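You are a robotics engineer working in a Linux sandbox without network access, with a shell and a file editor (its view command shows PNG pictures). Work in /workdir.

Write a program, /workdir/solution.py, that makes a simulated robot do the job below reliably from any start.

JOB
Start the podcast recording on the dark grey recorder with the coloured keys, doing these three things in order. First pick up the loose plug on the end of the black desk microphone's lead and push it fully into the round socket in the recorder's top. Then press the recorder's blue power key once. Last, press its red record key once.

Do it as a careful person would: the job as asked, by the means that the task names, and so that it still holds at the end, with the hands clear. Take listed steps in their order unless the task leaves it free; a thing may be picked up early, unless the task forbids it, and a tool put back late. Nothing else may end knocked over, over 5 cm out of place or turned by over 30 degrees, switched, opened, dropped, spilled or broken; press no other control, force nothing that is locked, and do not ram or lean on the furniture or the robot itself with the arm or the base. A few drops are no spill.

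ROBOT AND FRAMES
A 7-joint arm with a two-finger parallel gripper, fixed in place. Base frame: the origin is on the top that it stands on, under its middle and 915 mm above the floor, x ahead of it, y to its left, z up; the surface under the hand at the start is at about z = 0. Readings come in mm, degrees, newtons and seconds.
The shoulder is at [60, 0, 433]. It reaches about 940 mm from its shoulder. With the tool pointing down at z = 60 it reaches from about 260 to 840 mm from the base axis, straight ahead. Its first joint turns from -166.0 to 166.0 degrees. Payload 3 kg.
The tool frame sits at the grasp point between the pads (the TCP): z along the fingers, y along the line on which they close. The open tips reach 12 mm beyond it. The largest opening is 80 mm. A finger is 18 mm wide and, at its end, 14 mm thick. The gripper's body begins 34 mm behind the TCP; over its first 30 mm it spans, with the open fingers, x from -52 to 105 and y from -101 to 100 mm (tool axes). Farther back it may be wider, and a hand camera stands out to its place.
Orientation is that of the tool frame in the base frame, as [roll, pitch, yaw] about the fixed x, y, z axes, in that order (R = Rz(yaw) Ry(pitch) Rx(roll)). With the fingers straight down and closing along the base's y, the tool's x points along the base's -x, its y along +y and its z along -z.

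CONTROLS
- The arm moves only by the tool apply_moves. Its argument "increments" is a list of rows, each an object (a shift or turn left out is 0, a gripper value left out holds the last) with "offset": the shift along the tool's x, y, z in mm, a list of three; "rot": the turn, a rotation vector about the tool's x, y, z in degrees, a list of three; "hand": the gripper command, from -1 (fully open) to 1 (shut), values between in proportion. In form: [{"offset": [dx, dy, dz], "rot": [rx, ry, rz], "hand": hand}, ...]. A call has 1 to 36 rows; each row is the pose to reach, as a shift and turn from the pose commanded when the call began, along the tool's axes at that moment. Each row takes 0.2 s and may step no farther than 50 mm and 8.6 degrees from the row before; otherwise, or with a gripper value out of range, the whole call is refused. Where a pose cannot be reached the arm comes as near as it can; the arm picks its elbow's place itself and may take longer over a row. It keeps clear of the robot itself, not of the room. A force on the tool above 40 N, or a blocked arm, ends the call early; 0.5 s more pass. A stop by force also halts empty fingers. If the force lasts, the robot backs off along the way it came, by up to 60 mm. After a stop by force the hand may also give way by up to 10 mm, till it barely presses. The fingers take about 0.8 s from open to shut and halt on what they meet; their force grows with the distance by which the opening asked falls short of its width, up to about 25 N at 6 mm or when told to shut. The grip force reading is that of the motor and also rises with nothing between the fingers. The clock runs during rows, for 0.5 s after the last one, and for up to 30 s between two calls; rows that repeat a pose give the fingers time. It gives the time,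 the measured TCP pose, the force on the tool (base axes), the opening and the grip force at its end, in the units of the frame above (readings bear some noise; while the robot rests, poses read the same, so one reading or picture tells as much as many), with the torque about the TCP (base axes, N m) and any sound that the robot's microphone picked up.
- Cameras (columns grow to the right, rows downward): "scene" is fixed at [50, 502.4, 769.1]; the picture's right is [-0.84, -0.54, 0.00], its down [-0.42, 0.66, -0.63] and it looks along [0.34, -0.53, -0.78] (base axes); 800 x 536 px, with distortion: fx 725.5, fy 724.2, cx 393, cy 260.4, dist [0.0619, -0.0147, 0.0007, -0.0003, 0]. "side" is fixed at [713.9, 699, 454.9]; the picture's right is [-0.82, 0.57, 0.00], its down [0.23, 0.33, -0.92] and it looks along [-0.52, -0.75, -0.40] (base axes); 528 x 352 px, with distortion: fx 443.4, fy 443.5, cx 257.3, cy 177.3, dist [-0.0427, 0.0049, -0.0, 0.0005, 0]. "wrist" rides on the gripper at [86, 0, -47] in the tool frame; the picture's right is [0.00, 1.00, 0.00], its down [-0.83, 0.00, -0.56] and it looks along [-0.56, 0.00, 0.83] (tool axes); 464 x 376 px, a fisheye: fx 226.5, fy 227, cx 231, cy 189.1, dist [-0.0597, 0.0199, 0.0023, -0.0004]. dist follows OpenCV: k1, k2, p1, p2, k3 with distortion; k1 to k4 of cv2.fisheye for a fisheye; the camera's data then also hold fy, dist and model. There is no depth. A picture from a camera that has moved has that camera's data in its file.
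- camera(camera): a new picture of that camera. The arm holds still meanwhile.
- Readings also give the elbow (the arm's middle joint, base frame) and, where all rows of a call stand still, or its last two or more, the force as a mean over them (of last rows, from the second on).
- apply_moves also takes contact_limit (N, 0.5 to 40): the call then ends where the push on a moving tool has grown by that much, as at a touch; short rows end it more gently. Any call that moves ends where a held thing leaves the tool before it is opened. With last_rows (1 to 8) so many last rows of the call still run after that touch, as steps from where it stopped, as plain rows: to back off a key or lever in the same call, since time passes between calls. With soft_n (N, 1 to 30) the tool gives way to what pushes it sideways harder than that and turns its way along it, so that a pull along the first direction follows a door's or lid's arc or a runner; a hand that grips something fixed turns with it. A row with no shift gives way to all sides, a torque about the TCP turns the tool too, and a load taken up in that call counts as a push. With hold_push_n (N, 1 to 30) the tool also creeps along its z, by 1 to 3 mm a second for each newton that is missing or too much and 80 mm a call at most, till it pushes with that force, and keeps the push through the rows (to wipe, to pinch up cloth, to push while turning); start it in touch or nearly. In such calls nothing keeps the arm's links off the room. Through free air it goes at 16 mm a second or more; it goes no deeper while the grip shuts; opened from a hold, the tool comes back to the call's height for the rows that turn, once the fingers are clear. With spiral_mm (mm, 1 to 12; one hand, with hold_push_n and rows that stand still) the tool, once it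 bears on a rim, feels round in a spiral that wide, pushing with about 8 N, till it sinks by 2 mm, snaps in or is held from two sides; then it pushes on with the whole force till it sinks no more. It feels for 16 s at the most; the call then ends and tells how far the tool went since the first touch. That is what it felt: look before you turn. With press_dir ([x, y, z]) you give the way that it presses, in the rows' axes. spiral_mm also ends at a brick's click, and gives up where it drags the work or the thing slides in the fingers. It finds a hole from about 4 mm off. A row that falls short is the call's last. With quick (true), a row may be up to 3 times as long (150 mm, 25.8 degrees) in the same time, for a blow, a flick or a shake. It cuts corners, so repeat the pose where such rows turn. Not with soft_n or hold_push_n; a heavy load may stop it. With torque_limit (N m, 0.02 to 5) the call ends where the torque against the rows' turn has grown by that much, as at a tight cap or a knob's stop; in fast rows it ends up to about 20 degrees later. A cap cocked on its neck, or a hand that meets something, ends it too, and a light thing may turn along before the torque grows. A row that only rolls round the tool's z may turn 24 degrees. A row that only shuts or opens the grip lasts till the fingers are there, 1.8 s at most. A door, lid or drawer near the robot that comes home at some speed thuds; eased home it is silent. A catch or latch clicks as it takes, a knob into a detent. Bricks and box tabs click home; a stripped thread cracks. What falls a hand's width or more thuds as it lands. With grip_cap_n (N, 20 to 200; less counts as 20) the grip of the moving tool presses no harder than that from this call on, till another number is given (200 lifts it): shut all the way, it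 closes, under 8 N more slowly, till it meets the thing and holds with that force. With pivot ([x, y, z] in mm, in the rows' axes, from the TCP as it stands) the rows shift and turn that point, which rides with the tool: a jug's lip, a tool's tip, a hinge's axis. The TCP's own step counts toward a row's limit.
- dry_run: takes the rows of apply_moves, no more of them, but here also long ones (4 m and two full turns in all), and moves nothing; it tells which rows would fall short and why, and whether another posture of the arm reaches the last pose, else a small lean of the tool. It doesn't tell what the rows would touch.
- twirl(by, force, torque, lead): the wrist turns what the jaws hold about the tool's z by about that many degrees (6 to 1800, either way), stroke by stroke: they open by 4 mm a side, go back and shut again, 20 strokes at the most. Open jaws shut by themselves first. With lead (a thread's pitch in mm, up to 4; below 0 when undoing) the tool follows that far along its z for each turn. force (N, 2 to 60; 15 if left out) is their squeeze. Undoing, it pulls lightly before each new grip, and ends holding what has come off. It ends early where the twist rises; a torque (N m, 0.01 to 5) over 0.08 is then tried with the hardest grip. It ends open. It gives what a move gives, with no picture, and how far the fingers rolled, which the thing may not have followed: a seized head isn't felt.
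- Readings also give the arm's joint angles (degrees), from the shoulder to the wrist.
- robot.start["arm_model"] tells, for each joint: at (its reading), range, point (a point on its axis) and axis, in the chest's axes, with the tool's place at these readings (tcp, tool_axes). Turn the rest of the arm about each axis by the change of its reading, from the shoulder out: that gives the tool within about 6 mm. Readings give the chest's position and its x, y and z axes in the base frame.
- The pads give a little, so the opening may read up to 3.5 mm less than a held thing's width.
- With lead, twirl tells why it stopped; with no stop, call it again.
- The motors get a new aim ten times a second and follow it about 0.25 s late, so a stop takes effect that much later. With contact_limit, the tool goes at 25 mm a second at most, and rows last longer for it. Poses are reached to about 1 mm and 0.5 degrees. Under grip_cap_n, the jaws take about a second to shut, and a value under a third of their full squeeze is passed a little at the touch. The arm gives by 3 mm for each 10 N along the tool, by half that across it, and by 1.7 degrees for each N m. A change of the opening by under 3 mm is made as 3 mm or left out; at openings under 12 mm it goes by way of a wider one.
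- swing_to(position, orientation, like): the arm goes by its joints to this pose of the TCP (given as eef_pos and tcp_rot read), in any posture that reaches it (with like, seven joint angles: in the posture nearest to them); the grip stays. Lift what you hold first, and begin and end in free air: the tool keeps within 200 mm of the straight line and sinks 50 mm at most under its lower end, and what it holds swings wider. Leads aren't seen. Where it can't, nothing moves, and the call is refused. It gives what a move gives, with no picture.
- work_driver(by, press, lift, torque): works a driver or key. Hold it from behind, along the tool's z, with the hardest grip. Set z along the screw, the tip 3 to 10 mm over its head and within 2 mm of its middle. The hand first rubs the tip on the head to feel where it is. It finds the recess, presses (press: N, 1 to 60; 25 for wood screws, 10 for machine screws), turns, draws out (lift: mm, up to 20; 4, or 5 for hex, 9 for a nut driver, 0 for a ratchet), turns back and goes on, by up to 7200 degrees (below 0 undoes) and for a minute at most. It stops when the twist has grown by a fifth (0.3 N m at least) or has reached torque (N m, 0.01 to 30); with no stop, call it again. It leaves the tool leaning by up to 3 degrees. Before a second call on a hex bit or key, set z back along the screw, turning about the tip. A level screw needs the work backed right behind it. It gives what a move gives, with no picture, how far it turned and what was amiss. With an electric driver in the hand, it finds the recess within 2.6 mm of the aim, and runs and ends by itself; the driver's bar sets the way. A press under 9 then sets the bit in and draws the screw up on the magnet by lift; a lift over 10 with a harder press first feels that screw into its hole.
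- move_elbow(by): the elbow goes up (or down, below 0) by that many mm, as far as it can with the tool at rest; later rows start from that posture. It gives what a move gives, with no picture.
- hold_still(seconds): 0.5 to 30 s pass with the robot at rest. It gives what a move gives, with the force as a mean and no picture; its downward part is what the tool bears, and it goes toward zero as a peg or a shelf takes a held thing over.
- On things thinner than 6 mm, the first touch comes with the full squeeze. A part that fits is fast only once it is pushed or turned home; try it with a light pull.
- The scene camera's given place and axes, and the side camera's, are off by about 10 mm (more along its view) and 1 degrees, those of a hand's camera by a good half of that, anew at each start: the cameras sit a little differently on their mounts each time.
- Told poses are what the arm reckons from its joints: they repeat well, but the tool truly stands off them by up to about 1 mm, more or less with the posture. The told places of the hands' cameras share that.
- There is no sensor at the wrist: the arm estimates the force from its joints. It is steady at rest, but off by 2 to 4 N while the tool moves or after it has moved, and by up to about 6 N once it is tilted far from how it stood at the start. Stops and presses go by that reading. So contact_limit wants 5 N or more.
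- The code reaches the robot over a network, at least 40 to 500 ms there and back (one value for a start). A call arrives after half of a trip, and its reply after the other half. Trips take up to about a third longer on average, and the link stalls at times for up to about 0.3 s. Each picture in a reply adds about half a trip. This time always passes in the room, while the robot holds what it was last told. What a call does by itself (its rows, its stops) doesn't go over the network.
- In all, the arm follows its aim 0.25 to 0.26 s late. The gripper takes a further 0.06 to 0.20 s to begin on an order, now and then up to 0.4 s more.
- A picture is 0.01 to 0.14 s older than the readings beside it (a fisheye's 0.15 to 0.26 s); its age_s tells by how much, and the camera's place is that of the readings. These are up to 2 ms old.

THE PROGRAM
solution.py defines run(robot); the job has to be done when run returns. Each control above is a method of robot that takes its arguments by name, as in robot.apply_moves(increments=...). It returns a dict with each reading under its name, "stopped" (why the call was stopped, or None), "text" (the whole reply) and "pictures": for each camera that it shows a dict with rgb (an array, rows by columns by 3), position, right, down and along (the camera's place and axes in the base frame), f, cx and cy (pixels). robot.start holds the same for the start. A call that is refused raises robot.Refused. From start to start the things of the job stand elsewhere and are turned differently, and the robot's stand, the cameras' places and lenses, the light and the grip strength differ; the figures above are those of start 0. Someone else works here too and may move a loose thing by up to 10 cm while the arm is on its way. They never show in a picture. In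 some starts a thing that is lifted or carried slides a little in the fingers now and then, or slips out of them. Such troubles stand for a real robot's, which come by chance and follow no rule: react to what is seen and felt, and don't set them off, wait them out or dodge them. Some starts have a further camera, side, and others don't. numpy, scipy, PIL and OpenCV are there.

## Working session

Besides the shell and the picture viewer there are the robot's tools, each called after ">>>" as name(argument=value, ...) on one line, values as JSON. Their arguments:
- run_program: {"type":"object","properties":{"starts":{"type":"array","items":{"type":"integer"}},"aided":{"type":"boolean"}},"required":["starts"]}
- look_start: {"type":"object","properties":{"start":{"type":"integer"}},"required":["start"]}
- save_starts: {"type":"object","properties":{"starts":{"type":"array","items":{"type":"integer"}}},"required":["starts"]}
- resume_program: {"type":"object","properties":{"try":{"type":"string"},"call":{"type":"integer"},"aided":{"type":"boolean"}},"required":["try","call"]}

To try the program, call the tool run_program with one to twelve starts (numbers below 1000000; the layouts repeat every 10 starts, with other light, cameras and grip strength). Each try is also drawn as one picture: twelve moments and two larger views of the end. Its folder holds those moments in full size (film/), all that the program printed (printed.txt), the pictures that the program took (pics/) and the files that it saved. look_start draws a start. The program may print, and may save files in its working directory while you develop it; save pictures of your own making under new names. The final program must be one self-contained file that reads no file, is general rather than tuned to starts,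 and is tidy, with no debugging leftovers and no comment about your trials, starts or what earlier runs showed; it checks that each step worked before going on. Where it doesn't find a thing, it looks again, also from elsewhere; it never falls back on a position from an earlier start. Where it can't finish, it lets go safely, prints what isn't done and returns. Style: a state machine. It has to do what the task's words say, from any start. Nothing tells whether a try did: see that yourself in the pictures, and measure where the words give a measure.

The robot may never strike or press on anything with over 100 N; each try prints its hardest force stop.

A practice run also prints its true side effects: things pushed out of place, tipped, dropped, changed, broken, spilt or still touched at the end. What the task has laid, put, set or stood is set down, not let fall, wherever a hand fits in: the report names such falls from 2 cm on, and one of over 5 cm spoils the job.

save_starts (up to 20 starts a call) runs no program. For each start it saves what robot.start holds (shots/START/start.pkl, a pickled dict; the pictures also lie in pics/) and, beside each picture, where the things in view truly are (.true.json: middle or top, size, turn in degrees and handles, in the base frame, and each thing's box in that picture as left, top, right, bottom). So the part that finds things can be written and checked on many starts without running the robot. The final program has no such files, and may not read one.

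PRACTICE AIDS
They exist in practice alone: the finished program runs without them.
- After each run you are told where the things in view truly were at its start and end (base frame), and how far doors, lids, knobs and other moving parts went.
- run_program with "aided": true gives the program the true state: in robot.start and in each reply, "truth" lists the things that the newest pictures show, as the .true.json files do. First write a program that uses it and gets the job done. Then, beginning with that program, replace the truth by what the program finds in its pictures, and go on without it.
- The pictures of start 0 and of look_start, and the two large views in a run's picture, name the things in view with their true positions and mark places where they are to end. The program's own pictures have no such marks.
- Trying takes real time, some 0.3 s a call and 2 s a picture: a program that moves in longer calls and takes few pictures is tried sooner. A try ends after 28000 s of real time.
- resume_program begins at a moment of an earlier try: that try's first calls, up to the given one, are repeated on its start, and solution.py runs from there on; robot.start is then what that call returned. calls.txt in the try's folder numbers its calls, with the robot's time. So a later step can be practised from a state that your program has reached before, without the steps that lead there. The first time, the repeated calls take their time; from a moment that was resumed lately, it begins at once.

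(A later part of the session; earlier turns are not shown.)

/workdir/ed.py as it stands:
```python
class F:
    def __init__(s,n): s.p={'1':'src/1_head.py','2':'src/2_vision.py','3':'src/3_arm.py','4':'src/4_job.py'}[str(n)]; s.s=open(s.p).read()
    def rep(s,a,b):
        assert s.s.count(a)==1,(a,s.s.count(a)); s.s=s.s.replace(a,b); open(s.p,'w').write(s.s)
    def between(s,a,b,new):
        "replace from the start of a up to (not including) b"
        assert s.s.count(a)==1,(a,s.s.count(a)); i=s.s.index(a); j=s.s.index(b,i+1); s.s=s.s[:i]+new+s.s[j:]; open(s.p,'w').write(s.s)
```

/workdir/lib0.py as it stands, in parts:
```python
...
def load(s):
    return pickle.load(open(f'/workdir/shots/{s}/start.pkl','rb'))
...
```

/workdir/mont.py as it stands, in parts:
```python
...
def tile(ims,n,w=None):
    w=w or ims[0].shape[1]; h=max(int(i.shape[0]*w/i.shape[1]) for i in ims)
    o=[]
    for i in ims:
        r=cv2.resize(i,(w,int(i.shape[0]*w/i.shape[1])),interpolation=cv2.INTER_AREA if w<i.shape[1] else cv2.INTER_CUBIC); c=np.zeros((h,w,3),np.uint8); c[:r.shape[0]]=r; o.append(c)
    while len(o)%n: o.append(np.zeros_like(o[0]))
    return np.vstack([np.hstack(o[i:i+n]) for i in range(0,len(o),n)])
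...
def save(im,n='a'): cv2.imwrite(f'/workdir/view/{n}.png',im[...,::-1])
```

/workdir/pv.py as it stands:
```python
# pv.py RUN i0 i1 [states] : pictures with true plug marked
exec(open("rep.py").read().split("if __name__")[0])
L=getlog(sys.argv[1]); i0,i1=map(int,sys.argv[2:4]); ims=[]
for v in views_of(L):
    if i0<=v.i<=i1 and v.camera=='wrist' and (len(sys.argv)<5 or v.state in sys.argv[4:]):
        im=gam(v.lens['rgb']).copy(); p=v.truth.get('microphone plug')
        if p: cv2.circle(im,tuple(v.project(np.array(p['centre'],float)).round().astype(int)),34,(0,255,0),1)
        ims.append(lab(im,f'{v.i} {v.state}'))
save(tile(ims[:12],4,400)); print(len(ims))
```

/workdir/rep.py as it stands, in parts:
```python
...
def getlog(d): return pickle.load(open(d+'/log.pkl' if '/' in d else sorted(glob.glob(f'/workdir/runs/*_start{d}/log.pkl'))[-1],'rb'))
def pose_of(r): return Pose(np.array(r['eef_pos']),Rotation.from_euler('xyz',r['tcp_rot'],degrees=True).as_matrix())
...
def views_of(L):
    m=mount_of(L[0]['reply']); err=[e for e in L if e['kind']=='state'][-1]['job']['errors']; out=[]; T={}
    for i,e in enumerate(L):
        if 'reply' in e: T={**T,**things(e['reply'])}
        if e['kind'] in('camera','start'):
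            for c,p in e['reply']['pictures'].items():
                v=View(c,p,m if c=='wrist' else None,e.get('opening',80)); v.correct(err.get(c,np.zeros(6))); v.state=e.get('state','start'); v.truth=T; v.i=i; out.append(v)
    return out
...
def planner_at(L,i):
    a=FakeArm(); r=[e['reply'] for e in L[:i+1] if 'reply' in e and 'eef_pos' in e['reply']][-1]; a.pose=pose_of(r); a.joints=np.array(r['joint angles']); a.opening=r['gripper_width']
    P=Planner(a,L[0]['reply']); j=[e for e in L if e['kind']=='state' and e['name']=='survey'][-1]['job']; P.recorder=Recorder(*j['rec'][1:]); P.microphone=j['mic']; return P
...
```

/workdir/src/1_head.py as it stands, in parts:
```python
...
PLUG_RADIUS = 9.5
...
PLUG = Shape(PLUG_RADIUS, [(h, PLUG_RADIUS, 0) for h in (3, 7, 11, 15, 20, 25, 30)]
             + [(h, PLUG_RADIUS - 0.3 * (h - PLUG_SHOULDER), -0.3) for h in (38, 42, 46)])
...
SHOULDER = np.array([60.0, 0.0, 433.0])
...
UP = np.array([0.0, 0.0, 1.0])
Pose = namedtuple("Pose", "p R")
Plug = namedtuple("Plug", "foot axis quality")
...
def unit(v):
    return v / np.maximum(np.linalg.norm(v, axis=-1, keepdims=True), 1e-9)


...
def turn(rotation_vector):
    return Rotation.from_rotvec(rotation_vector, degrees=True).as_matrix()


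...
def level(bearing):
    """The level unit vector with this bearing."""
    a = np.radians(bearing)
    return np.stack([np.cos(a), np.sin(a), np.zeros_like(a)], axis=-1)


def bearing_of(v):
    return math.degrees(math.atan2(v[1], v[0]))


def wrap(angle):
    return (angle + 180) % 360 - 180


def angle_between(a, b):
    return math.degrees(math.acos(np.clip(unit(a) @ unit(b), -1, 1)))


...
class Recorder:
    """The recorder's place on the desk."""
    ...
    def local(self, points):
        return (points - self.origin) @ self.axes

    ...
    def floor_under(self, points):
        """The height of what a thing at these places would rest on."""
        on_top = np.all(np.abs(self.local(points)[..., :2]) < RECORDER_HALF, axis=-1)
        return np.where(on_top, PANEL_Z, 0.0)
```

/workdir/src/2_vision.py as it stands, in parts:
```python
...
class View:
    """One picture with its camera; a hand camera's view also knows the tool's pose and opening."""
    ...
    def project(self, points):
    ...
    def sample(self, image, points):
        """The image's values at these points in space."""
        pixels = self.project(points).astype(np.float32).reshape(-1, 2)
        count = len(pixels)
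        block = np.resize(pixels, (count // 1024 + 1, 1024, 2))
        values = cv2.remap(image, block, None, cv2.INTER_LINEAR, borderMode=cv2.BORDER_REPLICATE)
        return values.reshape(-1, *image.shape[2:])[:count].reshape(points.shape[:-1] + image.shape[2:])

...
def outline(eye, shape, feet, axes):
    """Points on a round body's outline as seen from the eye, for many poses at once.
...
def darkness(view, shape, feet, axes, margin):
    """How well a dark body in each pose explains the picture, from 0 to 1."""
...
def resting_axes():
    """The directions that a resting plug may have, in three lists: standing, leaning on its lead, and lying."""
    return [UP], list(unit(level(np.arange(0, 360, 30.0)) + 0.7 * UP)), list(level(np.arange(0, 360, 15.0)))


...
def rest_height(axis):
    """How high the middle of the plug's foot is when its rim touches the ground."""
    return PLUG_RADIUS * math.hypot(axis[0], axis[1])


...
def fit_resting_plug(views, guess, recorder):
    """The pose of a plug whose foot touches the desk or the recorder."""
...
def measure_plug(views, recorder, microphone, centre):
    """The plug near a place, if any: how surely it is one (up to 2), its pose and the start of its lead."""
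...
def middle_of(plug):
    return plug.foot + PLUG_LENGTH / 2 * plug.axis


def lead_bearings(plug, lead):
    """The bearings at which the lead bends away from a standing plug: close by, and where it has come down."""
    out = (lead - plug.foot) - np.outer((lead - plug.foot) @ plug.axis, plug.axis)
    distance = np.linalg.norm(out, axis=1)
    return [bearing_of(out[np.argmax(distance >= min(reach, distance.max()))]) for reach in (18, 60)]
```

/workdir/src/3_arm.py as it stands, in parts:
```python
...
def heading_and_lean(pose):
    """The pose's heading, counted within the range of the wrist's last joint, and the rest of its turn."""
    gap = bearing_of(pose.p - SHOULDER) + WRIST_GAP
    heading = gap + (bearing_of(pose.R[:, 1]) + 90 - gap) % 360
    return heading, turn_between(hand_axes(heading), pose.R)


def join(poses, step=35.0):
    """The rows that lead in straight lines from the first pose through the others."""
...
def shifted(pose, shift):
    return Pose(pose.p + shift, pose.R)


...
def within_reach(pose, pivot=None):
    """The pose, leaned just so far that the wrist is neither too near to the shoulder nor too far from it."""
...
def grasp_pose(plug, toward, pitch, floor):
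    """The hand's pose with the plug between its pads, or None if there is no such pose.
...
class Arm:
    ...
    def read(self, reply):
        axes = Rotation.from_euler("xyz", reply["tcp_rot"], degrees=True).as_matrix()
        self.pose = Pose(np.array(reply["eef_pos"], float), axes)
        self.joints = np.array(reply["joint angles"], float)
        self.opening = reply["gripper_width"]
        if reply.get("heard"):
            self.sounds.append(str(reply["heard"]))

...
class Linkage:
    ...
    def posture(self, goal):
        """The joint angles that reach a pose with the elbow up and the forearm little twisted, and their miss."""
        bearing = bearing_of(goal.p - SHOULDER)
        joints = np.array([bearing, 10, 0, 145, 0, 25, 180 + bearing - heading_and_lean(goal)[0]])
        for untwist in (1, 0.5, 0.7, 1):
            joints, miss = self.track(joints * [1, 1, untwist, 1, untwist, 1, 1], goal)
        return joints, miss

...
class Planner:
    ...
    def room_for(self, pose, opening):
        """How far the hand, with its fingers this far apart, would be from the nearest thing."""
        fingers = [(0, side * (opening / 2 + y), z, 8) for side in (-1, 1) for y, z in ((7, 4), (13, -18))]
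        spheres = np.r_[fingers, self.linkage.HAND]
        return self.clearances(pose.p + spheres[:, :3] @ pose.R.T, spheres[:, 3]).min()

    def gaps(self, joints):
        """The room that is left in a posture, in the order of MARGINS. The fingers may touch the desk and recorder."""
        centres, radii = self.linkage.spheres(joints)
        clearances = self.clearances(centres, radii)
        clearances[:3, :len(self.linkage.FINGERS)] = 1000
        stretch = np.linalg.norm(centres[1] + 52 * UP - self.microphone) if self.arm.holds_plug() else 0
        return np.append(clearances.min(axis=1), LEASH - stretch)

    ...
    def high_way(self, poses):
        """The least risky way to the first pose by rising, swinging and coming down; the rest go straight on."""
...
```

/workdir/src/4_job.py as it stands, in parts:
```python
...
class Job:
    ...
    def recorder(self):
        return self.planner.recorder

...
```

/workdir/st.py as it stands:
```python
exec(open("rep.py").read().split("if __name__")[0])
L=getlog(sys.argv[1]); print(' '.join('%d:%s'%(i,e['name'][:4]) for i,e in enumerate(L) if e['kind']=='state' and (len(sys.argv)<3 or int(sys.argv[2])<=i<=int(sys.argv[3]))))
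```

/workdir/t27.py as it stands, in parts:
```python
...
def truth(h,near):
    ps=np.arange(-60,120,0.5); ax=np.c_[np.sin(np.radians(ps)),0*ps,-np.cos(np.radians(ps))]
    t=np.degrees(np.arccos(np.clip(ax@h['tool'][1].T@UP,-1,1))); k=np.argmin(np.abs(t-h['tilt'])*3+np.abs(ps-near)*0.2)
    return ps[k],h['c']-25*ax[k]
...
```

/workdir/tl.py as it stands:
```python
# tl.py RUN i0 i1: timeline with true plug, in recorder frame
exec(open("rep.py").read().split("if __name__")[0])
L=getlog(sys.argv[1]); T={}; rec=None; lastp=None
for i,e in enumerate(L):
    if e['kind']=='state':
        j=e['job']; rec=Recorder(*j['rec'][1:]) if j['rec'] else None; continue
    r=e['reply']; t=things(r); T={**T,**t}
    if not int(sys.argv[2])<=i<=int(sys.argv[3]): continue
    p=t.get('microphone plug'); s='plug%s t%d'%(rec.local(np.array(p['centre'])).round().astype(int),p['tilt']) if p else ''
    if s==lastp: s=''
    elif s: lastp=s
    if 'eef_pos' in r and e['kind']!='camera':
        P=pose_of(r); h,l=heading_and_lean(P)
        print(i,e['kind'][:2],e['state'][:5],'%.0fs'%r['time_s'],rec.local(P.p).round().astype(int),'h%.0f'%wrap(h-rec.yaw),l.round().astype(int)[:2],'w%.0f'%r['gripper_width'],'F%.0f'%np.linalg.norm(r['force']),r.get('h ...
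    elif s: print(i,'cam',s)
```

View /workdir/view/a.png

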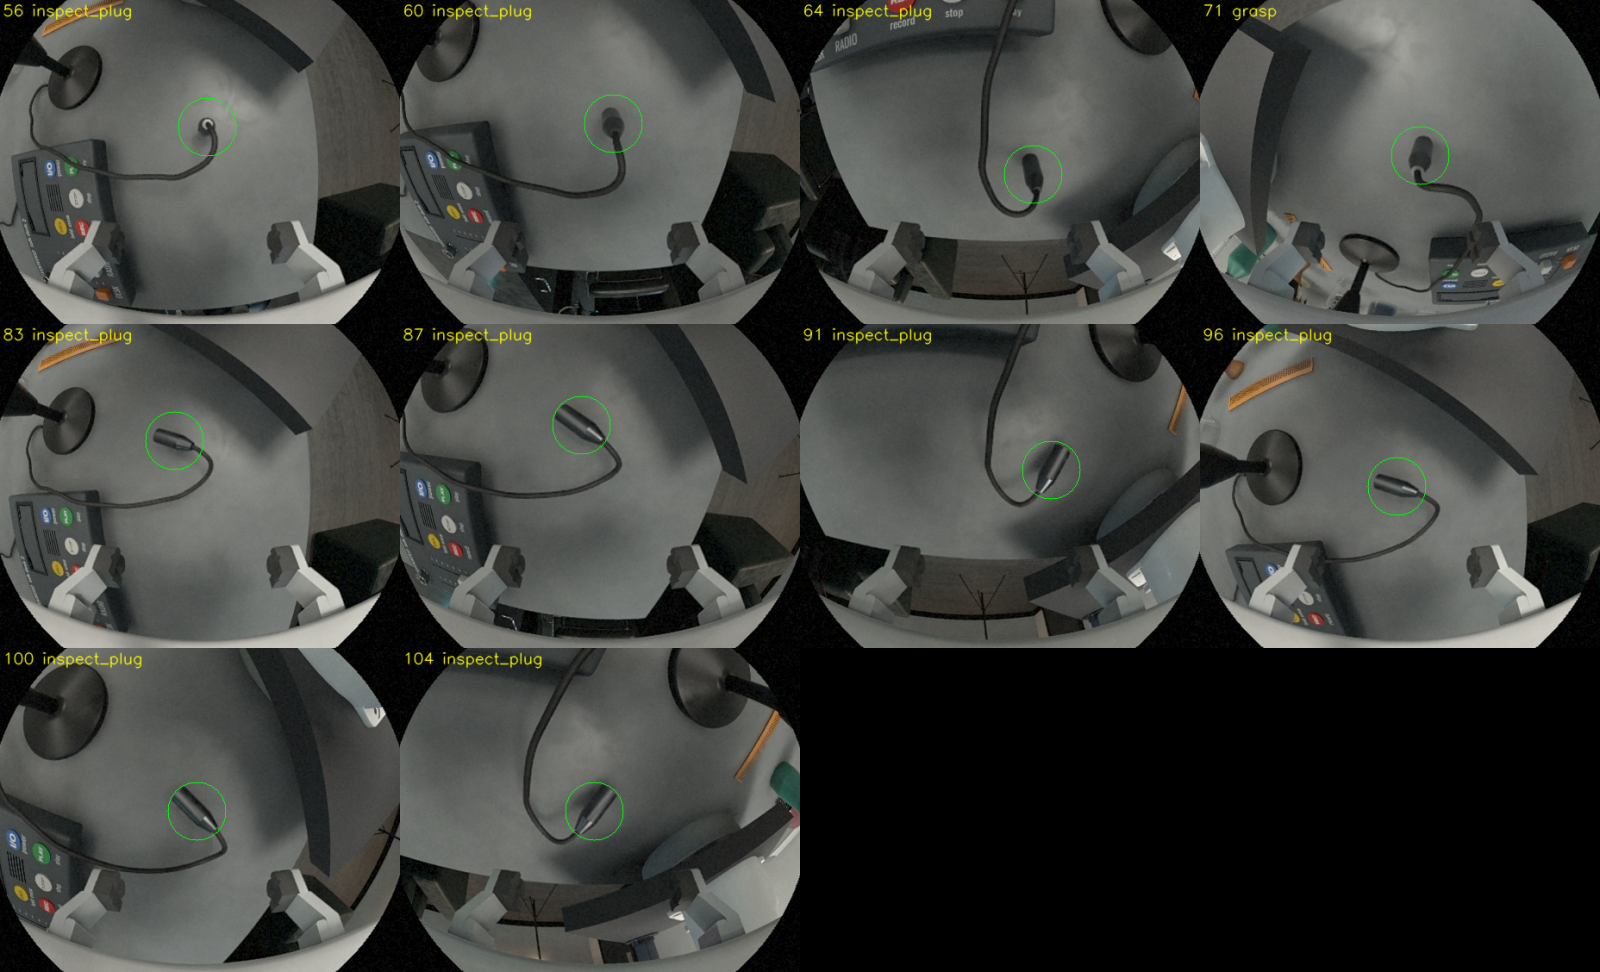

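```bash
cd /workdir; python3 pv.py 72 18 125 inspect_plug grasp lift; python3 tl.py 72 40 54; cat > lb.py <<'EOF'
exec(open("rep.py").read().split("if __name__")[0])
for s in sys.argv[1:]:
  L=getlog(s); last=None
  for i,e in enumerate(L):
    if e['kind']=='apply_moves' and e['state']=='grasp' and e['reply']['gripper_width']<27: last=e['reply']
    if e['kind']=='state' and e['name']=='grasp' and last:
        j=e['job']; rec=Recorder(*j['rec'][1:]); p=Plug(*j['plug']); n,f=lead_bearings(p,j['lead']); h=heading_and_lean(pose_of(last))[0]
        print(s,i,e['next'][:7],'t%.0f'%angle_between(p.axis,UP),'near %.0f far %.0f heading %.0f aside %.0f'%(wrap(n-rec.yaw),wrap(f-rec.yaw),wrap(h-rec.yaw),wrap(h-n)),'top %.0f'%j['lead'][:,2].max(),'r%.0f'%np.linalg.norm((p.foot-SHOULDER)[:2]),'out%.0f'%wrap(bearing_of(p.foot-SHOULDER)-rec.yaw)); last=None
EOF
python3 lb.py 70 71 72 73 74 75 52 54 55 57 58 59 66
```

```text
12
40 ap grasp 59s [  99 -203   34] h130 [1 5] w26 F8   plug[ 103 -203   25] t3
41 ap grasp 61s [ 100 -202   34] h130 [1 5] w18 F9   plug[ 103 -206   25] t2
43 ap lift 63s [ 101 -203   82] h130 [1 5] w18 F1   plug[ 103 -206   73] t2
44 ap lift 64s [ 101 -203   82] h130 [1 5] w40 F1   plug[  96 -216   26] t5
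45 ap lift 66s [ 101 -203   82] h130 [1 5] w4 F2   plug[  90 -213   27] t19
47 ap recov 67s [ 101 -203   82] h130 [1 5] w4 F2   plug[  91 -212   27] t17
49 ap set_d 68s [  99 -202   80] h130 [1 5] w4 F4   plug[  90 -213   27] t15
50 ap set_d 72s [  99 -201   70] h130 [1 5] w5 F8  stopped in row 15: the force on the tool plug[  88 -216   26] t10
51 ap set_d 75s [  99 -201   72] h130 [2 5] w80 F5   plug[  74 -227   26] t31
52 ap set_d 78s [ 125 -233  168] h131 [-14  -4] w80 F1   plug[  94 -218   27] t13
53 ap set_d 80s [ 124 -232  172] h130 [-14  -4] w80 F2   
70 42 lift t1 near -14 far 16 heading -34 aside -20 top 81 r347 out-175
70 77 lift t54 near 10 far 34 heading -32 aside -41 top 45 r323 out-173
70 112 lift t10 near 2 far 33 heading -19 aside -20 top 76 r313 out-167
70 162 lift t19 near -5 far 36 heading -26 aside -20 top 71 r320 out-166
71 42 lift t5 near 1 far 38 heading -19 aside -20 top 75 r318 out-173
71 77 lift t10 near 18 far 42 heading -2 aside -20 top 78 r315 out-171
71 124 lift t19 near -12 far 41 heading -32 aside -20 top 69 r327 out-171
71 159 lift t13 near 14 far 40 heading -7 aside -20 top 74 r323 out-171
72 42 lift t1 near 170 far 136 heading 130 aside -40 top 82 r288 out-177
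72 97 inspect t14 near 170 far 131 heading 90 aside -80 top 80 r298 out-173
72 120 lift t89 near 111 far 106 heading 15 aside -96 top 55 r349 out-172
72 152 lift t89 near 138 far 106 heading 15 aside -123 top 59 r315 out-173
73 41 lift t13 near 54 far 48 heading 74 aside 20 top 64 r645 out-180
73 87 lift t23 near 53 far 52 heading 74 aside 20 top 63 r644 out-179
73 135 lift t13 near 63 far 62 heading 83 aside 20 top 61 r605 out-178
73 183 lift t20 near 58 far 58 heading 38 aside -20 top 64 r610 out-176
74 42 lift t1 near 159 far 120 heading 178 aside 20 top 82 r322 out180
74 79 inspect t0 near -179 far 142 heading -99 aside 80 top 82 r264 out178
75 42 lift t3 near 114 far 91 heading 134 aside 20 top 68 r473 out-165
75 90 lift t6 near 119 far 91 heading 138 aside 20 top 68 r470 out-164
75 361 lift t26 near 106 far 93 heading 126 aside 20 top 65 r438 out-160
75 410 lift t11 near 120 far 99 heading 140 aside 20 top 70 r440 out-159
75 440 lift t10 near 128 far 104 heading 148 aside 20 top 65 r414 out-158
52 40 lift t1 near 162 far 140 heading 132 aside -30 top 82 r288 out-177
54 39 lift t1 near 157 far 116 heading 177 aside 20 top 78 r322 out180
55 39 lift t4 near 119 far 89 heading 139 aside 20 top 67 r474 out-165
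57 39 lift t0 near -7 far 23 heading -27 aside -20 top 75 r244 out177
58 39 lift t5 near 63 far 39 heading 83 aside 20 top 131 r462 out180
58 82 lift t12 near 63 far 31 heading 83 aside 20 top 126 r466 out-176
59 32 lift t1 near -29 far 4 heading -49 aside -20 top 118 r428 out148
66 39 lift t1 near 104 far 68 heading 124 aside 20 top 88 r347 out173
```

View /workdir/view/a.png

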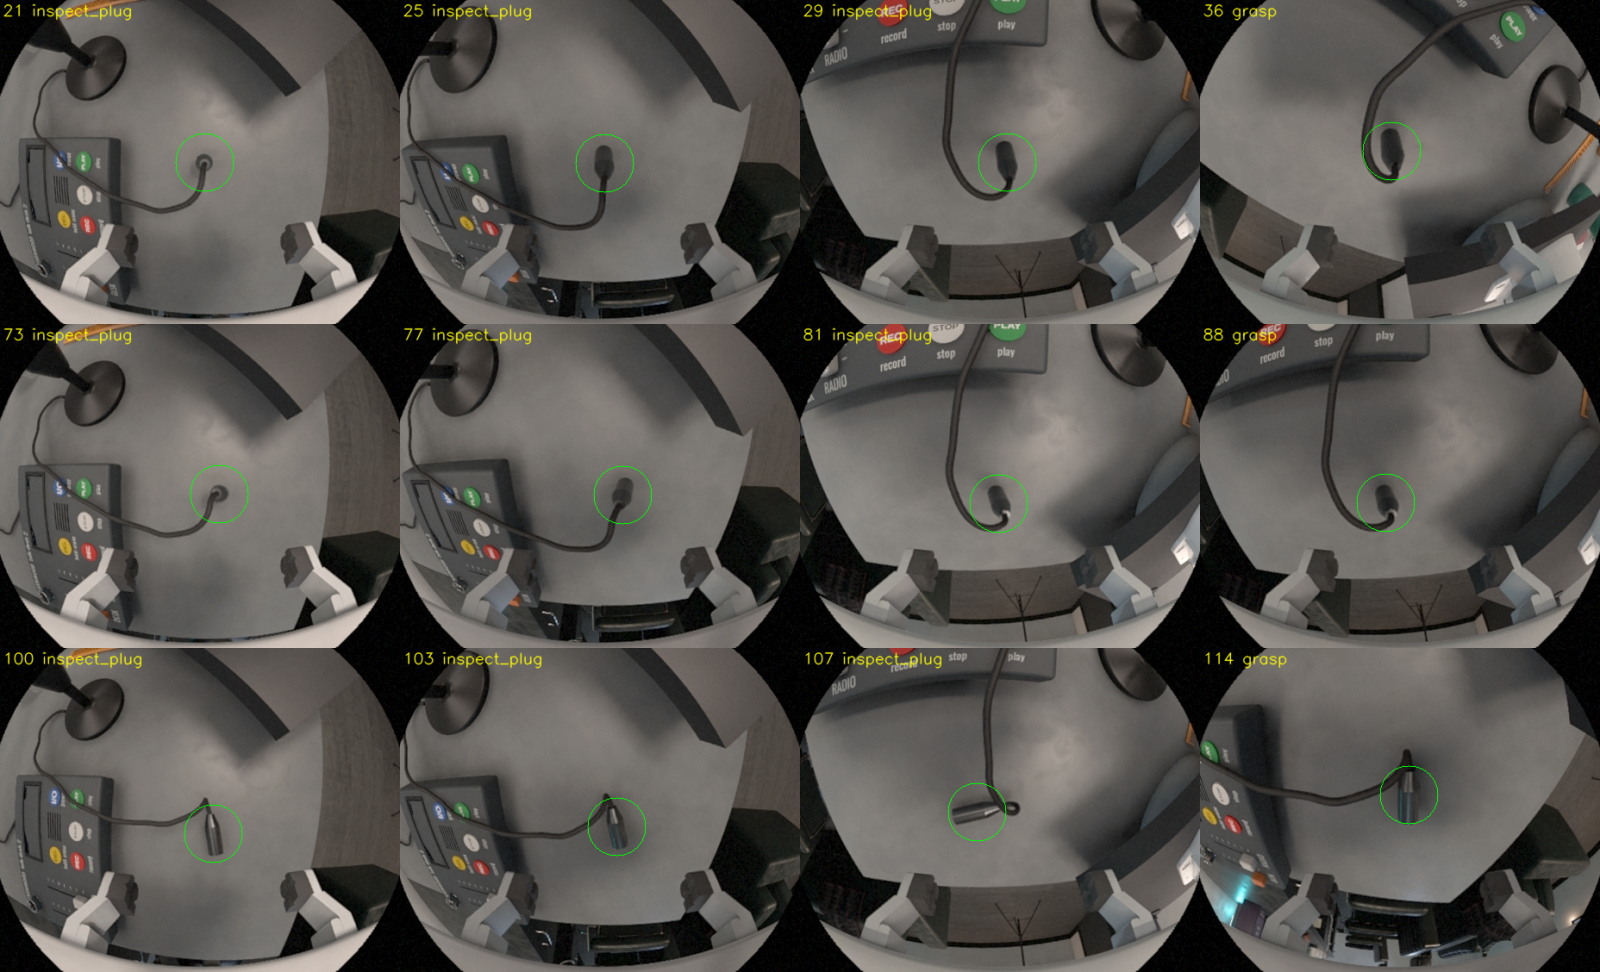

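```bash
cd /workdir; cat > gd.py <<'EOF'
# gd.py RUN i : grasp options at the inspect state with log index i
exec(open("rep.py").read().split("if __name__")[0])
def setup(run,i):
    L=getlog(run); j=L[i]['job']; P=planner_at(L,i); P.arm.holds_plug=lambda:False; P.recorder=Recorder(*j['rec'][1:]); P.microphone=j['mic']
    return P,Plug(*j['plug']),j['lead']
def detail(P,poses):
    out=[]
    for pose in poses:
        q,m=P.linkage.posture(pose); g=P.gaps(q); lack=np.maximum(P.MARGINS-g,0)
        out.append('m%.0f'%m+''.join(' %s%.0f'%(n,x) for n,x,l in zip('desk rec knob stand col back mic leash'.split(),g,lack) if l>1)+' q4=%.0f q5=%.0f q6=%.0f'%tuple(q[3:6]))
    return ' | '.join(out)
if __name__=='__main__':
    P,plug,lead=setup(sys.argv[1],int(sys.argv[2])); near,far=lead_bearings(plug,lead); print(plug.foot,plug.axis)
    st=plug.axis[2]>0.7; ap=plug.axis if st else UP
    W=[(a,level(near+a),p) for a in(-40,-20,20,160,-160) for p in (15,5,-5,-15)] if st else [(0,-UP,p) for p in (30,45,55,62,68,75,82,90,100,110)]
    for a,t,p in W:
        ar=grasp_pose(plug,t,p,0)
        if ar is None: print(a,p,None); continue
        poses=[within_reach(shifted(ar,90*ap)),shifted(ar,15*ap),ar]
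        print(a,p,'room%.0f risk%.0f'%(P.room_for(ar,28),P.high_way(poses)[0]),detail(P,[poses[0],ar]))
EOF
python3 gd.py 74 67; python3 gd.py 74 107; python3 st.py 72 150 190
```

```text
[254.8 178.7  -0. ] [-0. -0.  1.]
-40 15 room21 risk10 m0 q4=169 q5=-30 q6=13 | m249 col-3 q4=168 q5=1 q6=-31
-40 5 room21 risk136 m0 q4=169 q5=-10 q6=12 | m33 q4=166 q5=-3 q6=-31
-40 -5 room21 risk0 m0 q4=169 q5=10 q6=12 | m0 q4=164 q5=2 q6=-18
-40 -15 room21 risk0 m0 q4=168 q5=28 q6=14 | m0 q4=161 q5=11 q6=-3
-20 15 room21 risk1297 m0 q4=169 q5=-15 q6=12 | m366 stand0 col-13 q4=169 q5=-0 q6=-31
-20 5 room21 risk190 m0 q4=170 q5=-5 q6=10 | m62 q4=166 q5=-1 q6=-31
-20 -5 room21 risk0 m0 q4=170 q5=5 q6=11 | m0 q4=164 q5=1 q6=-17
-20 -15 room21 risk0 m0 q4=168 q5=12 q6=16 | m0 q4=160 q5=6 q6=0
20 15 room4 risk1374 m1 q4=170 q5=-0 q6=11 | m344 stand-41 col-12 q4=169 q5=-7 q6=-31
20 5 room7 risk174 m1 q4=170 q5=4 q6=11 | m55 stand0 q4=166 q5=-0 q6=-31
20 -5 room10 risk5 m0 q4=170 q5=-7 q6=11 | m0 stand10 q4=164 q5=-2 q6=-17
20 -15 room13 risk2 m1 q4=168 q5=-17 q6=15 | m0 stand13 q4=160 q5=-8 q6=-1
160 15 room21 risk0 m0 q4=168 q5=12 q6=16 | m0 q4=160 q5=6 q6=0
160 5 room11 risk4 m0 q4=170 q5=5 q6=11 | m0 stand11 q4=164 q5=1 q6=-17
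160 -5 room4 risk217 m0 q4=170 q5=-5 q6=10 | m62 stand-2 q4=166 q5=-1 q6=-31
160 -15 room-2 risk1478 m0 q4=169 q5=-15 q6=12 | m366 stand-37 col-13 q4=169 q5=-0 q6=-31
-160 15 room13 risk2 m1 q4=168 q5=-17 q6=15 | m0 stand13 q4=160 q5=-8 q6=-1
-160 5 room10 risk5 m0 q4=170 q5=-7 q6=11 | m0 stand10 q4=164 q5=-2 q6=-17
-160 -5 room7 risk201 m0 q4=170 q5=7 q6=11 | m55 stand-0 q4=166 q5=2 q6=-31
-160 -15 room4 risk1266 m1 q4=169 q5=20 q6=12 | m336 stand-36 col-9 q4=169 q5=0 q6=-31
[240.5 102.1   8.3] [-0.3  0.9  0.4]
0 30 room-27 risk268 m1 q4=169 q5=34 q6=23 | m1 desk-10 stand-27 q4=159 q5=39 q6=9
0 45 room-22 risk466 m1 q4=171 q5=11 q6=18 | m1 stand-22 q4=165 q5=24 q6=-14
0 55 room-20 risk670 m2 q4=170 q5=-2 q6=20 | m1 stand-20 col6 q4=168 q5=10 q6=-26
0 62 room-18 risk292 m0 q4=170 q5=-9 q6=22 | m36 stand-22 col-4 q4=169 q5=0 q6=-31
0 68 room-17 risk610 m0 q4=170 q5=2 q6=21 | m109 stand-31 col-12 q4=169 q5=1 q6=-31
0 75 room-15 risk756 m0 q4=170 q5=16 q6=21 | m144 stand-36 col-16 q4=170 q5=-0 q6=-31
0 82 room-13 risk139 m0 q4=169 q5=29 q6=23 | m121 stand-32 col-17 q4=169 q5=-2 q6=-31
0 90 room-11 risk93 m0 q4=168 q5=45 q6=24 | m30 stand-15 col-12 mic31 q4=169 q5=-3 q6=-31
0 100 room-8 risk104 m0 q4=168 q5=65 q6=28 | m0 stand-8 col6 mic0 q4=168 q5=6 q6=-22
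0 110 room-25 risk239 m0 mic-10 q4=169 q5=90 q6=37 | m1 stand-5 mic-26 q4=159 q5=59 q6=-9
152:gras 155:lift 159:carr 162:reco 177:insp 178:gras 180:reco
```

```bash
cd /workdir; cat > ins.py <<'EOF'
# ins.py RUN i0 i1: redo measure_plug for inspect states
exec(open("rep.py").read().split("if __name__")[0])
L=getlog(sys.argv[1]); V=views_of(L); prev=0
for i,e in enumerate(L):
    if e['kind']!='state': continue
    vs=[v for v in V if prev<v.i<i and v.camera=='wrist']; prev=i
    if e['name']!='inspect_plug' or not int(sys.argv[2])<=i<=int(sys.argv[3]): continue
    j=e['job']; rec=Recorder(*j['rec'][1:]); mid=j['searched'][-1] if j['searched'] else middle_of(Plug(*j['plug']))
    if len(vs)<3: print(i,'views',len(vs),rec.local(mid).round(),e['next'][:20]); continue
    c=np.array(vs[-1].truth['microphone plug']['centre']); sc,p,lead=measure_plug(vs,rec,j['mic'],mid)
    print(i,'at',rec.local(mid).round(),'off%.0f'%np.linalg.norm(c-mid),'score%.2f'%sc,('q%.2f e%.0f t%.0f/%d'%(p.quality,np.linalg.norm(middle_of(p)-c),angle_between(p.axis,UP),vs[-1].truth['microphone plug']['tilt'])) if p else '',e['next'][:20])
EOF
python3 ins.py 74 108 300 & python3 ins.py 75 100 355 > o1.txt; wait; cat o1.txt
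```

```text
138 at [ 164. -198.   22.] off16 score1.04 q0.39 e51 t85/68 inspect_plug
149 at [-13. 160.  22.] off412 score1.26 q0.60 e306 t91/68 inspect_plug
160 at [20. 56. 46.] off306 score1.01 q0.39 e378 t95/68 inspect_plug
168 at [ 214. -106.   22.] off106 score1.76 q0.94 e1 t66/68 inspect_plug
180 at [ 178. -204.   19.] off2 score0.95 q0.37 e14 t68/68 inspect_plug
181 views 0 [ 178. -204.   19.] survey
205 at [-123.  -69.   65.] off333 score0.78 q0.47 e323 t74/68 inspect_plug
217 at [ 197. -414.   22.] off210 score0.67 q0.47 e262 t52/68 inspect_plug
229 at [ 72. -60.  65.] off185 score1.08 q0.44 e132 t49/68 inspect_plug
239 at [117. -88.  22.] off132 score1.03 q0.32 e10 t71/68 inspect_plug
240 views 0 [117. -88.  22.] survey
258 views 0 [248.  53.  22.] exc Blocked('the arm
283 at [27. 57. 52.] off304 score1.02 q0.41 e276 t101/68 inspect_plug
295 at [ 22. 126.  22.] off366 score0.93 q0.29 e442 t91/68 inspect_plug
113 at [ 157. -288.   25.] off94 score1.13 q0.53 e25 t101/27 inspect_plug
126 at [ 167. -373.   19.] off12 score1.84 q0.89 e1 t26/27 inspect_plug
139 at [ 168. -375.   24.] off8 score1.22 q0.52 e11 t53/27 inspect_plug
140 views 0 [ 168. -375.   24.] survey
164 at [-89.  21.  65.] off481 score0.94 q0.40 e470 t90/27 inspect_plug
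177 at [-97. 109.  22.] off559 score1.00 q0.51 e428 t51/27 inspect_plug
190 at [ 43. 125.   5.] off522 score0.90 q0.65 e382 t98/27 inspect_plug
198 at [28. 57. 52.] off461 score1.00 q0.53 e543 t54/27 inspect_plug
199 views 0 [28. 57. 52.] survey
225 at [194. -92.  22.] off290 score0.68 q0.40 e370 t53/27 inspect_plug
235 at [-121. -109.   22.] off400 score0.77 q0.47 e496 t56/27 inspect_plug
243 at [-92.  24.  65.] off485 score0.95 q0.43 e461 t80/27 inspect_plug
244 views 0 [-92.  24.  65.] survey
269 at [101. -94.  65.] off297 score0.93 q0.45 e443 t104/27 inspect_plug
280 at [-89. 118.  22.] off562 score1.12 q0.40 e523 t98/27 inspect_plug
290 at [ 42. 126.   6.] off523 score0.97 q0.33 e460 t103/27 inspect_plug
298 at [11. 57. 68.] off467 score1.03 q0.41 e468 t5/27 inspect_plug
299 views 0 [11. 57. 68.] survey
327 at [-163.  -55.   22.] off467 score0.68 q0.40 e395 t5/27 inspect_plug
337 at [194. -92.  22.] off290 score0.93 q0.44 e276 t84/27 inspect_plug
351 at [ 172. -380.   27.] off1 score1.91 q0.93 e1 t26/27 grasp
```

```bash
cd /workdir; cat > mkins.py <<'EOF'
# inspect sets with true plug -> ins.pkl (self-contained)
exec(open("rep.py").read().split("if __name__")[0])
import os
S=[]
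for d in sorted(glob.glob('runs/009*')+glob.glob('runs/01*')+glob.glob('runs/02*')):
    if not os.path.exists(d+'/log.pkl'): continue
    L=getlog(d); V=views_of(L); prev=0; seen=Counter()
    for i,e in enumerate(L):
        if e['kind']!='state': continue
        vs=[v for v in V if prev<v.i<i and v.camera=='wrist'][:3]; prev=i
        if e['name']!='inspect_plug' or len(vs)<3 or 'microphone plug' not in vs[-1].truth: continue
        p=vs[-1].truth['microphone plug']; c=np.array(p['centre'],float); j=e['job']
        A=sum(np.eye(3)-np.outer(v.R[:,2],v.R[:,2]) for v in vs); mid=np.linalg.solve(A,sum((np.eye(3)-np.outer(v.R[:,2],v.R[:,2]))@v.p for v in vs))
        key=(tuple((c/8).round()),tuple((mid/40).round())); seen[key]+=1
        if seen[key]>3: continue
        S.append(dict(run=d.split('start')[1],i=i,views=[dict(lens=v.lens,p=v.p,R=v.R,tool=tuple(v.tool),opening=v.opening) for v in vs],c=c,tilt=p['tilt'],rec=j['rec'][1:],mic=j['mic'],mid=mid))
pickle.dump(S,open('ins.pkl','wb')); print(len(S))
EOF
cat > t33.py <<'EOF'
exec(open("rep.py").read().split("if __name__")[0])
from multiprocessing import Pool
cv2.setNumThreads(1)
S=pickle.load(open('ins.pkl','rb'))
def hv(h):
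    v=View('wrist',h['lens']); v.p,v.R,v.tool,v.opening=h['p'],h['R'],Pose(*h['tool']),h['opening']; return v
def one(k):
    s=S[k]; t=time.process_time(); sc,p,lead=measure_plug([hv(h) for h in s['views']],Recorder(*s['rec']),s['mic'],s['mid'])
    return sc,(np.linalg.norm(middle_of(p)-s['c']) if p else 999),np.linalg.norm((s['mid']-s['c'])[:2]),time.process_time()-t,(angle_between(p.axis,UP)-s['tilt'] if p else 0)
if __name__=='__main__':
    with Pool(2) as P: R=np.array(P.map(one,range(len(S)),1))
    ok=(R[:,1]<5)&(np.abs(R[:,4])<12); near=R[:,2]<125
    print('n',len(R),'near',near.sum(),'right',ok.sum(),'lowest right',np.sort(R[ok,0])[:6].round(2).tolist(),'highest wrong',np.sort(R[~ok,0])[::-1][:6].round(2).tolist(),'cpu %.1f'%R[:,3].mean())
    for s,r,o in zip(S,R,ok):
        if r[2]<125 and (not o or r[0]<1.35) or (not o and r[0]>1.2): print(' ',s['run'],s['i'],'t%d'%s['tilt'],Recorder(*s['rec']).local(s['c']).round().astype(int),'score %.2f err %.0f off %.0f cpu %.0f dtilt %.0f'%tuple(r))
EOF
python3 mkins.py; export OMP_NUM_THREADS=1 OPENBLAS_NUM_THREADS=1; time python3 t33.py
```

```text
128
n 128 near 86 right 81 lowest right [1.25, 1.34, 1.39, 1.41, 1.44, 1.45] highest wrong [1.35, 1.29, 1.27, 1.26, 1.24, 1.19] cpu 2.2
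  33 23 t13 [-114 -224   27] score 1.35 err 14 off 191 cpu 3 dtilt 36
  51 84 t90 [-51   0  53] score 1.29 err 151 off 96 cpu 4 dtilt -0
  56 113 t90 [-102  111    9] score 1.24 err 205 off 134 cpu 4 dtilt 11
  70 152 t19 [  82 -259   27] score 1.26 err 8 off 8 cpu 1 dtilt 22
  74 107 t68 [ 178 -204   18] score 1.04 err 52 off 2 cpu 2 dtilt 20
  74 180 t68 [ 178 -205   18] score 0.93 err 50 off 3 cpu 3 dtilt 13
  74 303 t68 [ 178 -205   18] score 1.10 err 27 off 116 cpu 2 dtilt -16
  75 113 t27 [ 173 -380   27] score 1.09 err 25 off 93 cpu 2 dtilt 73
  75 126 t27 [ 173 -380   27] score 1.34 err 4 off 9 cpu 2 dtilt 8
  75 177 t27 [ 173 -380   27] score 1.27 err 429 off 560 cpu 3 dtilt 21
real	2m21.883s
user	4m24.204s
sys	0m16.026s
```

```bash
cd /workdir; cat > /tmp/e.py <<'EOF'
from ed import F
v=F(2)
v.between('def resting_axes():','def plug_candidates','''def resting_axes():
    """The directions that a resting plug may have, in three lists: standing, leaning on its lead, and lying."""
    def cone(tilt, count):
        return list(turn(tilt * level(np.arange(count) * 360 / count)) @ UP)

    return [UP] + cone(28, 8), cone(62, 18), cone(90, 24)


''')
v.rep('''    return PLUG_RADIUS * math.hypot(axis[0], axis[1])
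''','''    return PLUG_RADIUS * np.hypot(axis[..., 0], axis[..., 1])


def refine_guess(views, recorder, guess):
    """The resting pose near a guess in which a dark body explains the views best."""
    steps = np.array(list(itertools.product((-1, 0, 1), repeat=4)), float)
    foot, axis = guess.foot, guess.axis
    for size in (4, 4, 3, 2, 1.5):
        axes = turn(3 * size * steps[:, 2:] @ np.linalg.svd(axis[None])[2][1:]) @ axis
        feet = foot + size * steps[:, :2] @ np.eye(3)[:2] + 20 * (axis - axes)
        feet[:, 2] = recorder.floor_under(guess.foot) + rest_height(axes)
        scores = sum(darkness(view, PLUG, feet, axes, 1.5 + size / 3) for view in views) - (axes[:, 2] < -0.1)
        foot, axis = feet[scores.argmax()], axes[scores.argmax()]
    return Plug(foot, axis, scores.max())
''')
v.rep('''            plug = fit_resting_plug(views, guess, recorder)
''','''            plug = fit_resting_plug(views, refine_guess(views, recorder, guess), recorder)
''')
EOF
python3 /tmp/e.py;  export OMP_NUM_THREADS=1 OPENBLAS_NUM_THREADS=1; time python3 t33.py
```

```text
n 128 near 86 right 85 lowest right [1.11, 1.39, 1.41, 1.44, 1.45, 1.48] highest wrong [1.43, 1.4, 1.29, 1.26, 1.25, 1.2] cpu 2.6
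  33 23 t13 [-114 -224   27] score 1.40 err 14 off 191 cpu 3 dtilt 36
  51 84 t90 [-51   0  53] score 1.12 err 156 off 96 cpu 5 dtilt 13
  56 113 t90 [-102  111    9] score 1.25 err 205 off 134 cpu 5 dtilt 10
  56 204 t90 [-103  111   10] score 1.29 err 216 off 141 cpu 4 dtilt -2
  74 149 t68 [ 178 -205   18] score 1.26 err 306 off 410 cpu 2 dtilt 23
  74 303 t68 [ 178 -205   18] score 1.18 err 15 off 116 cpu 2 dtilt -33
  74 346 t68 [ 178 -204   18] score 1.43 err 267 off 244 cpu 2 dtilt -16
real	2m48.023s
user	5m10.600s
sys	0m21.642s
```

```bash
cd /workdir; cat > t34.py <<'EOF'
exec(open("t33.py").read().rsplit("if __name__",1)[0])
ims=[]
for s in S:
    if '%s:%d'%(s['run'],s['i']) not in sys.argv[1:]: continue
    vs=[hv(h) for h in s['views']]; sc,p,lead=measure_plug(vs,Recorder(*s['rec']),s['mic'],s['mid'])
    print(s['run'],s['i'],'%.2f q%.2f'%(sc,p.quality),['%.2f'%darkness(v,PLUG,p.foot,p.axis,2) for v in vs],Recorder(*s['rec']).local(middle_of(p)),p.axis)
    for v in vs:
        im=cv2.resize(gam(v.lens['rgb']),None,fx=2,fy=2,interpolation=cv2.INTER_CUBIC)
        for P,c in((outline(v.p,PLUG,p.foot,p.axis)[0],(255,0,0)),(lead,(0,255,0))):
            for u in v.project(P): cv2.circle(im,tuple((u*2+.5).round().astype(int)),1,c,-1)
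        u=(v.project(middle_of(p))*2).astype(int); ims.append(lab(cv2.getRectSubPix(im,(260,260),(float(u[0]),float(u[1]))),'%s %d'%(s['run'],s['i'])))
save(tile(ims,6))
EOF
python3 t34.py 74:346 74:149 56:204 56:113 51:84 74:303
```

```text
51 84 1.12 q0.45 ['0.36', '0.63', '0.37'] [ 93.4 -57.   46.2] [-0.6 -0.8 -0.2]
56 113 1.25 q0.60 ['0.30', '0.50', '0.34'] [ 48.2 -22.7  47.1] [ 0.7  0.7 -0.2]
56 204 1.29 q0.57 ['0.41', '0.48', '0.42'] [ 61.7 -24.   48.9] [-0.8 -0.6  0. ]
74 149 1.26 q0.60 ['0.22', '0.67', '0.60'] [20.2 55.6 46.2] [-0.7 -0.7 -0. ]
74 303 1.18 q0.55 ['0.21', '0.47', '0.47'] [ 173.1 -194.9   27.9] [0.3 0.5 0.8]
74 346 1.43 q0.68 ['0.29', '0.84', '0.91'] [133.   54.2  67.9] [-0.6 -0.5  0.6]
```

View /workdir/view/a.png

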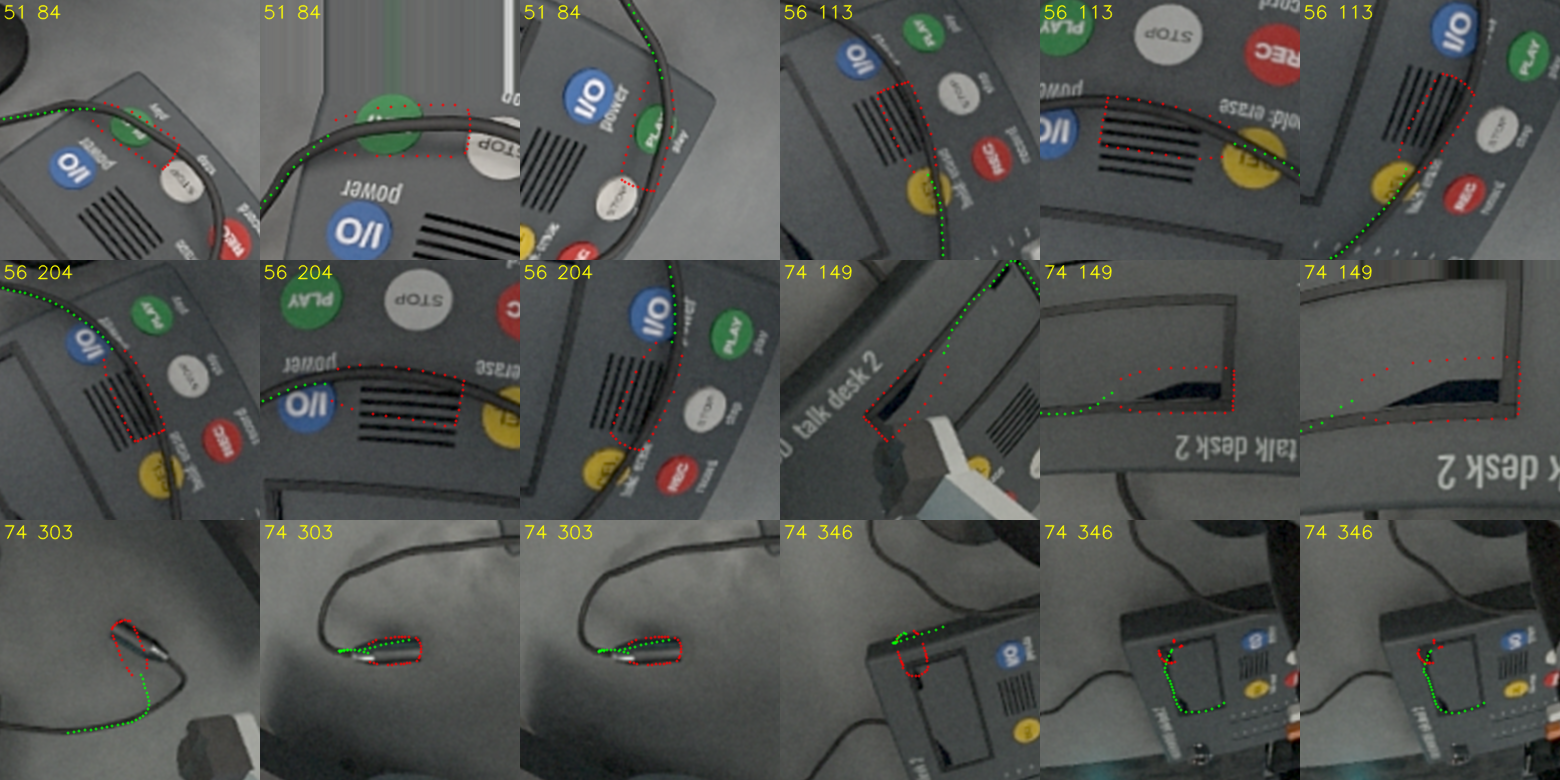

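```bash
cd /workdir; cat > t35.py <<'EOF'
exec(open("t33.py").read().rsplit("if __name__",1)[0])
def one(k):
    s=S[k]; vs=[hv(h) for h in s['views']]; rec=Recorder(*s['rec']); sc,p,lead=measure_plug(vs,rec,s['mic'],s['mid'])
    if p is None: return [0]*9
    d=[darkness(v,PLUG,p.foot,p.axis,2) for v in vs]
    ok=np.linalg.norm(middle_of(p)-s['c'])<5
    sep=min(np.linalg.norm(a.p-b.p) for a,b in itertools.combinations(vs,2))
    # interior evenness
    side=[]
    for v in vs:
        a=unit(np.cross(p.axis,middle_of(p)-v.p)); pts=p.foot+np.arange(4,33,2.0)[:,None,None]*p.axis+np.arange(-7,7.1,1.4)[:,None]*a
        x=v.sample(v.shade,pts); side.append(np.mean(np.abs(x-np.median(x,axis=0))))
    return [ok,np.linalg.norm(middle_of(p)-s['mid']),p.quality,np.mean(d),np.min(d),2*(sc-p.quality)-np.mean(d),sep,np.mean(side),sc]
with Pool(2) as P: R=np.array(P.map(one,range(len(S)),1),float)
np.save('/tmp/R.npy',R); np.set_printoptions(precision=2)
ok=R[:,0]>0; print('dist q mean min lead sep uneven score')
print(R[ok][np.argsort(R[ok,-1])][:10,1:]); print(R[~ok][np.argsort(-R[~ok,-1])][:10,1:]); print(np.percentile(R[ok,1:],[0,5,50,95,100],axis=0))
EOF
export OMP_NUM_THREADS=1 OPENBLAS_NUM_THREADS=1; python3 t35.py
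```

```text
dist q mean min lead sep uneven score
[[138.24   0.56   0.63   0.06   0.47 114.24   0.13   1.11]
 [  2.67   0.69   0.59   0.25   0.81  82.08   0.18   1.39]
 [  2.46   0.69   0.61   0.29   0.83  82.61   0.16   1.41]
 [ 10.73   0.85   0.65   0.17   0.54 106.49   0.04   1.44]
 [  2.39   0.75   0.57   0.17   0.85  82.96   0.17   1.45]
 [  4.01   0.91   0.63   0.15   0.51 114.05   0.05   1.48]
 [ 11.39   0.85   0.56   0.17   0.83 113.3    0.03   1.55]
 [ 93.86   0.77   0.76   0.58   0.84 111.91   0.06   1.57]
 [ 10.38   0.85   0.89   0.79   0.58 107.12   0.11   1.59]
 [  7.01   0.78   0.68   0.17   0.95 101.01   0.04   1.59]]
[[114.59   0.68   0.68   0.29   0.83   1.06   0.07   1.43]
 [183.35   0.77   0.42   0.04   0.82 109.66   0.15   1.4 ]
 [ 87.71   0.57   0.43   0.41   0.99 115.13   0.14   1.29]
 [109.38   0.6    0.5    0.22   0.83  59.24   0.15   1.26]
 [ 83.5    0.6    0.38   0.3    0.92 115.65   0.12   1.25]
 [ 63.13   0.51   0.7    0.49   0.68 112.56   0.14   1.2 ]
 [108.91   0.55   0.38   0.21   0.87   0.1    0.09   1.18]
 [137.     0.4    0.45   0.38   0.99  65.66   0.08   1.13]
 [133.95   0.45   0.45   0.36   0.88 106.71   0.11   1.12]
 [108.24   0.49   0.53   0.34   0.72  79.01   0.14   1.11]]
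[[  1.76   0.56   0.56   0.06   0.47  51.13   0.03   1.11]
 [  2.28   0.75   0.62   0.15   0.6   59.99   0.04   1.46]
 [  8.4    0.89   0.88   0.76   0.95 105.     0.06   1.77]
 [ 68.2    0.98   1.     1.     0.97 115.65   0.13   1.92]
 [138.24   1.     1.     1.     0.98 125.72   0.18   1.96]]
```

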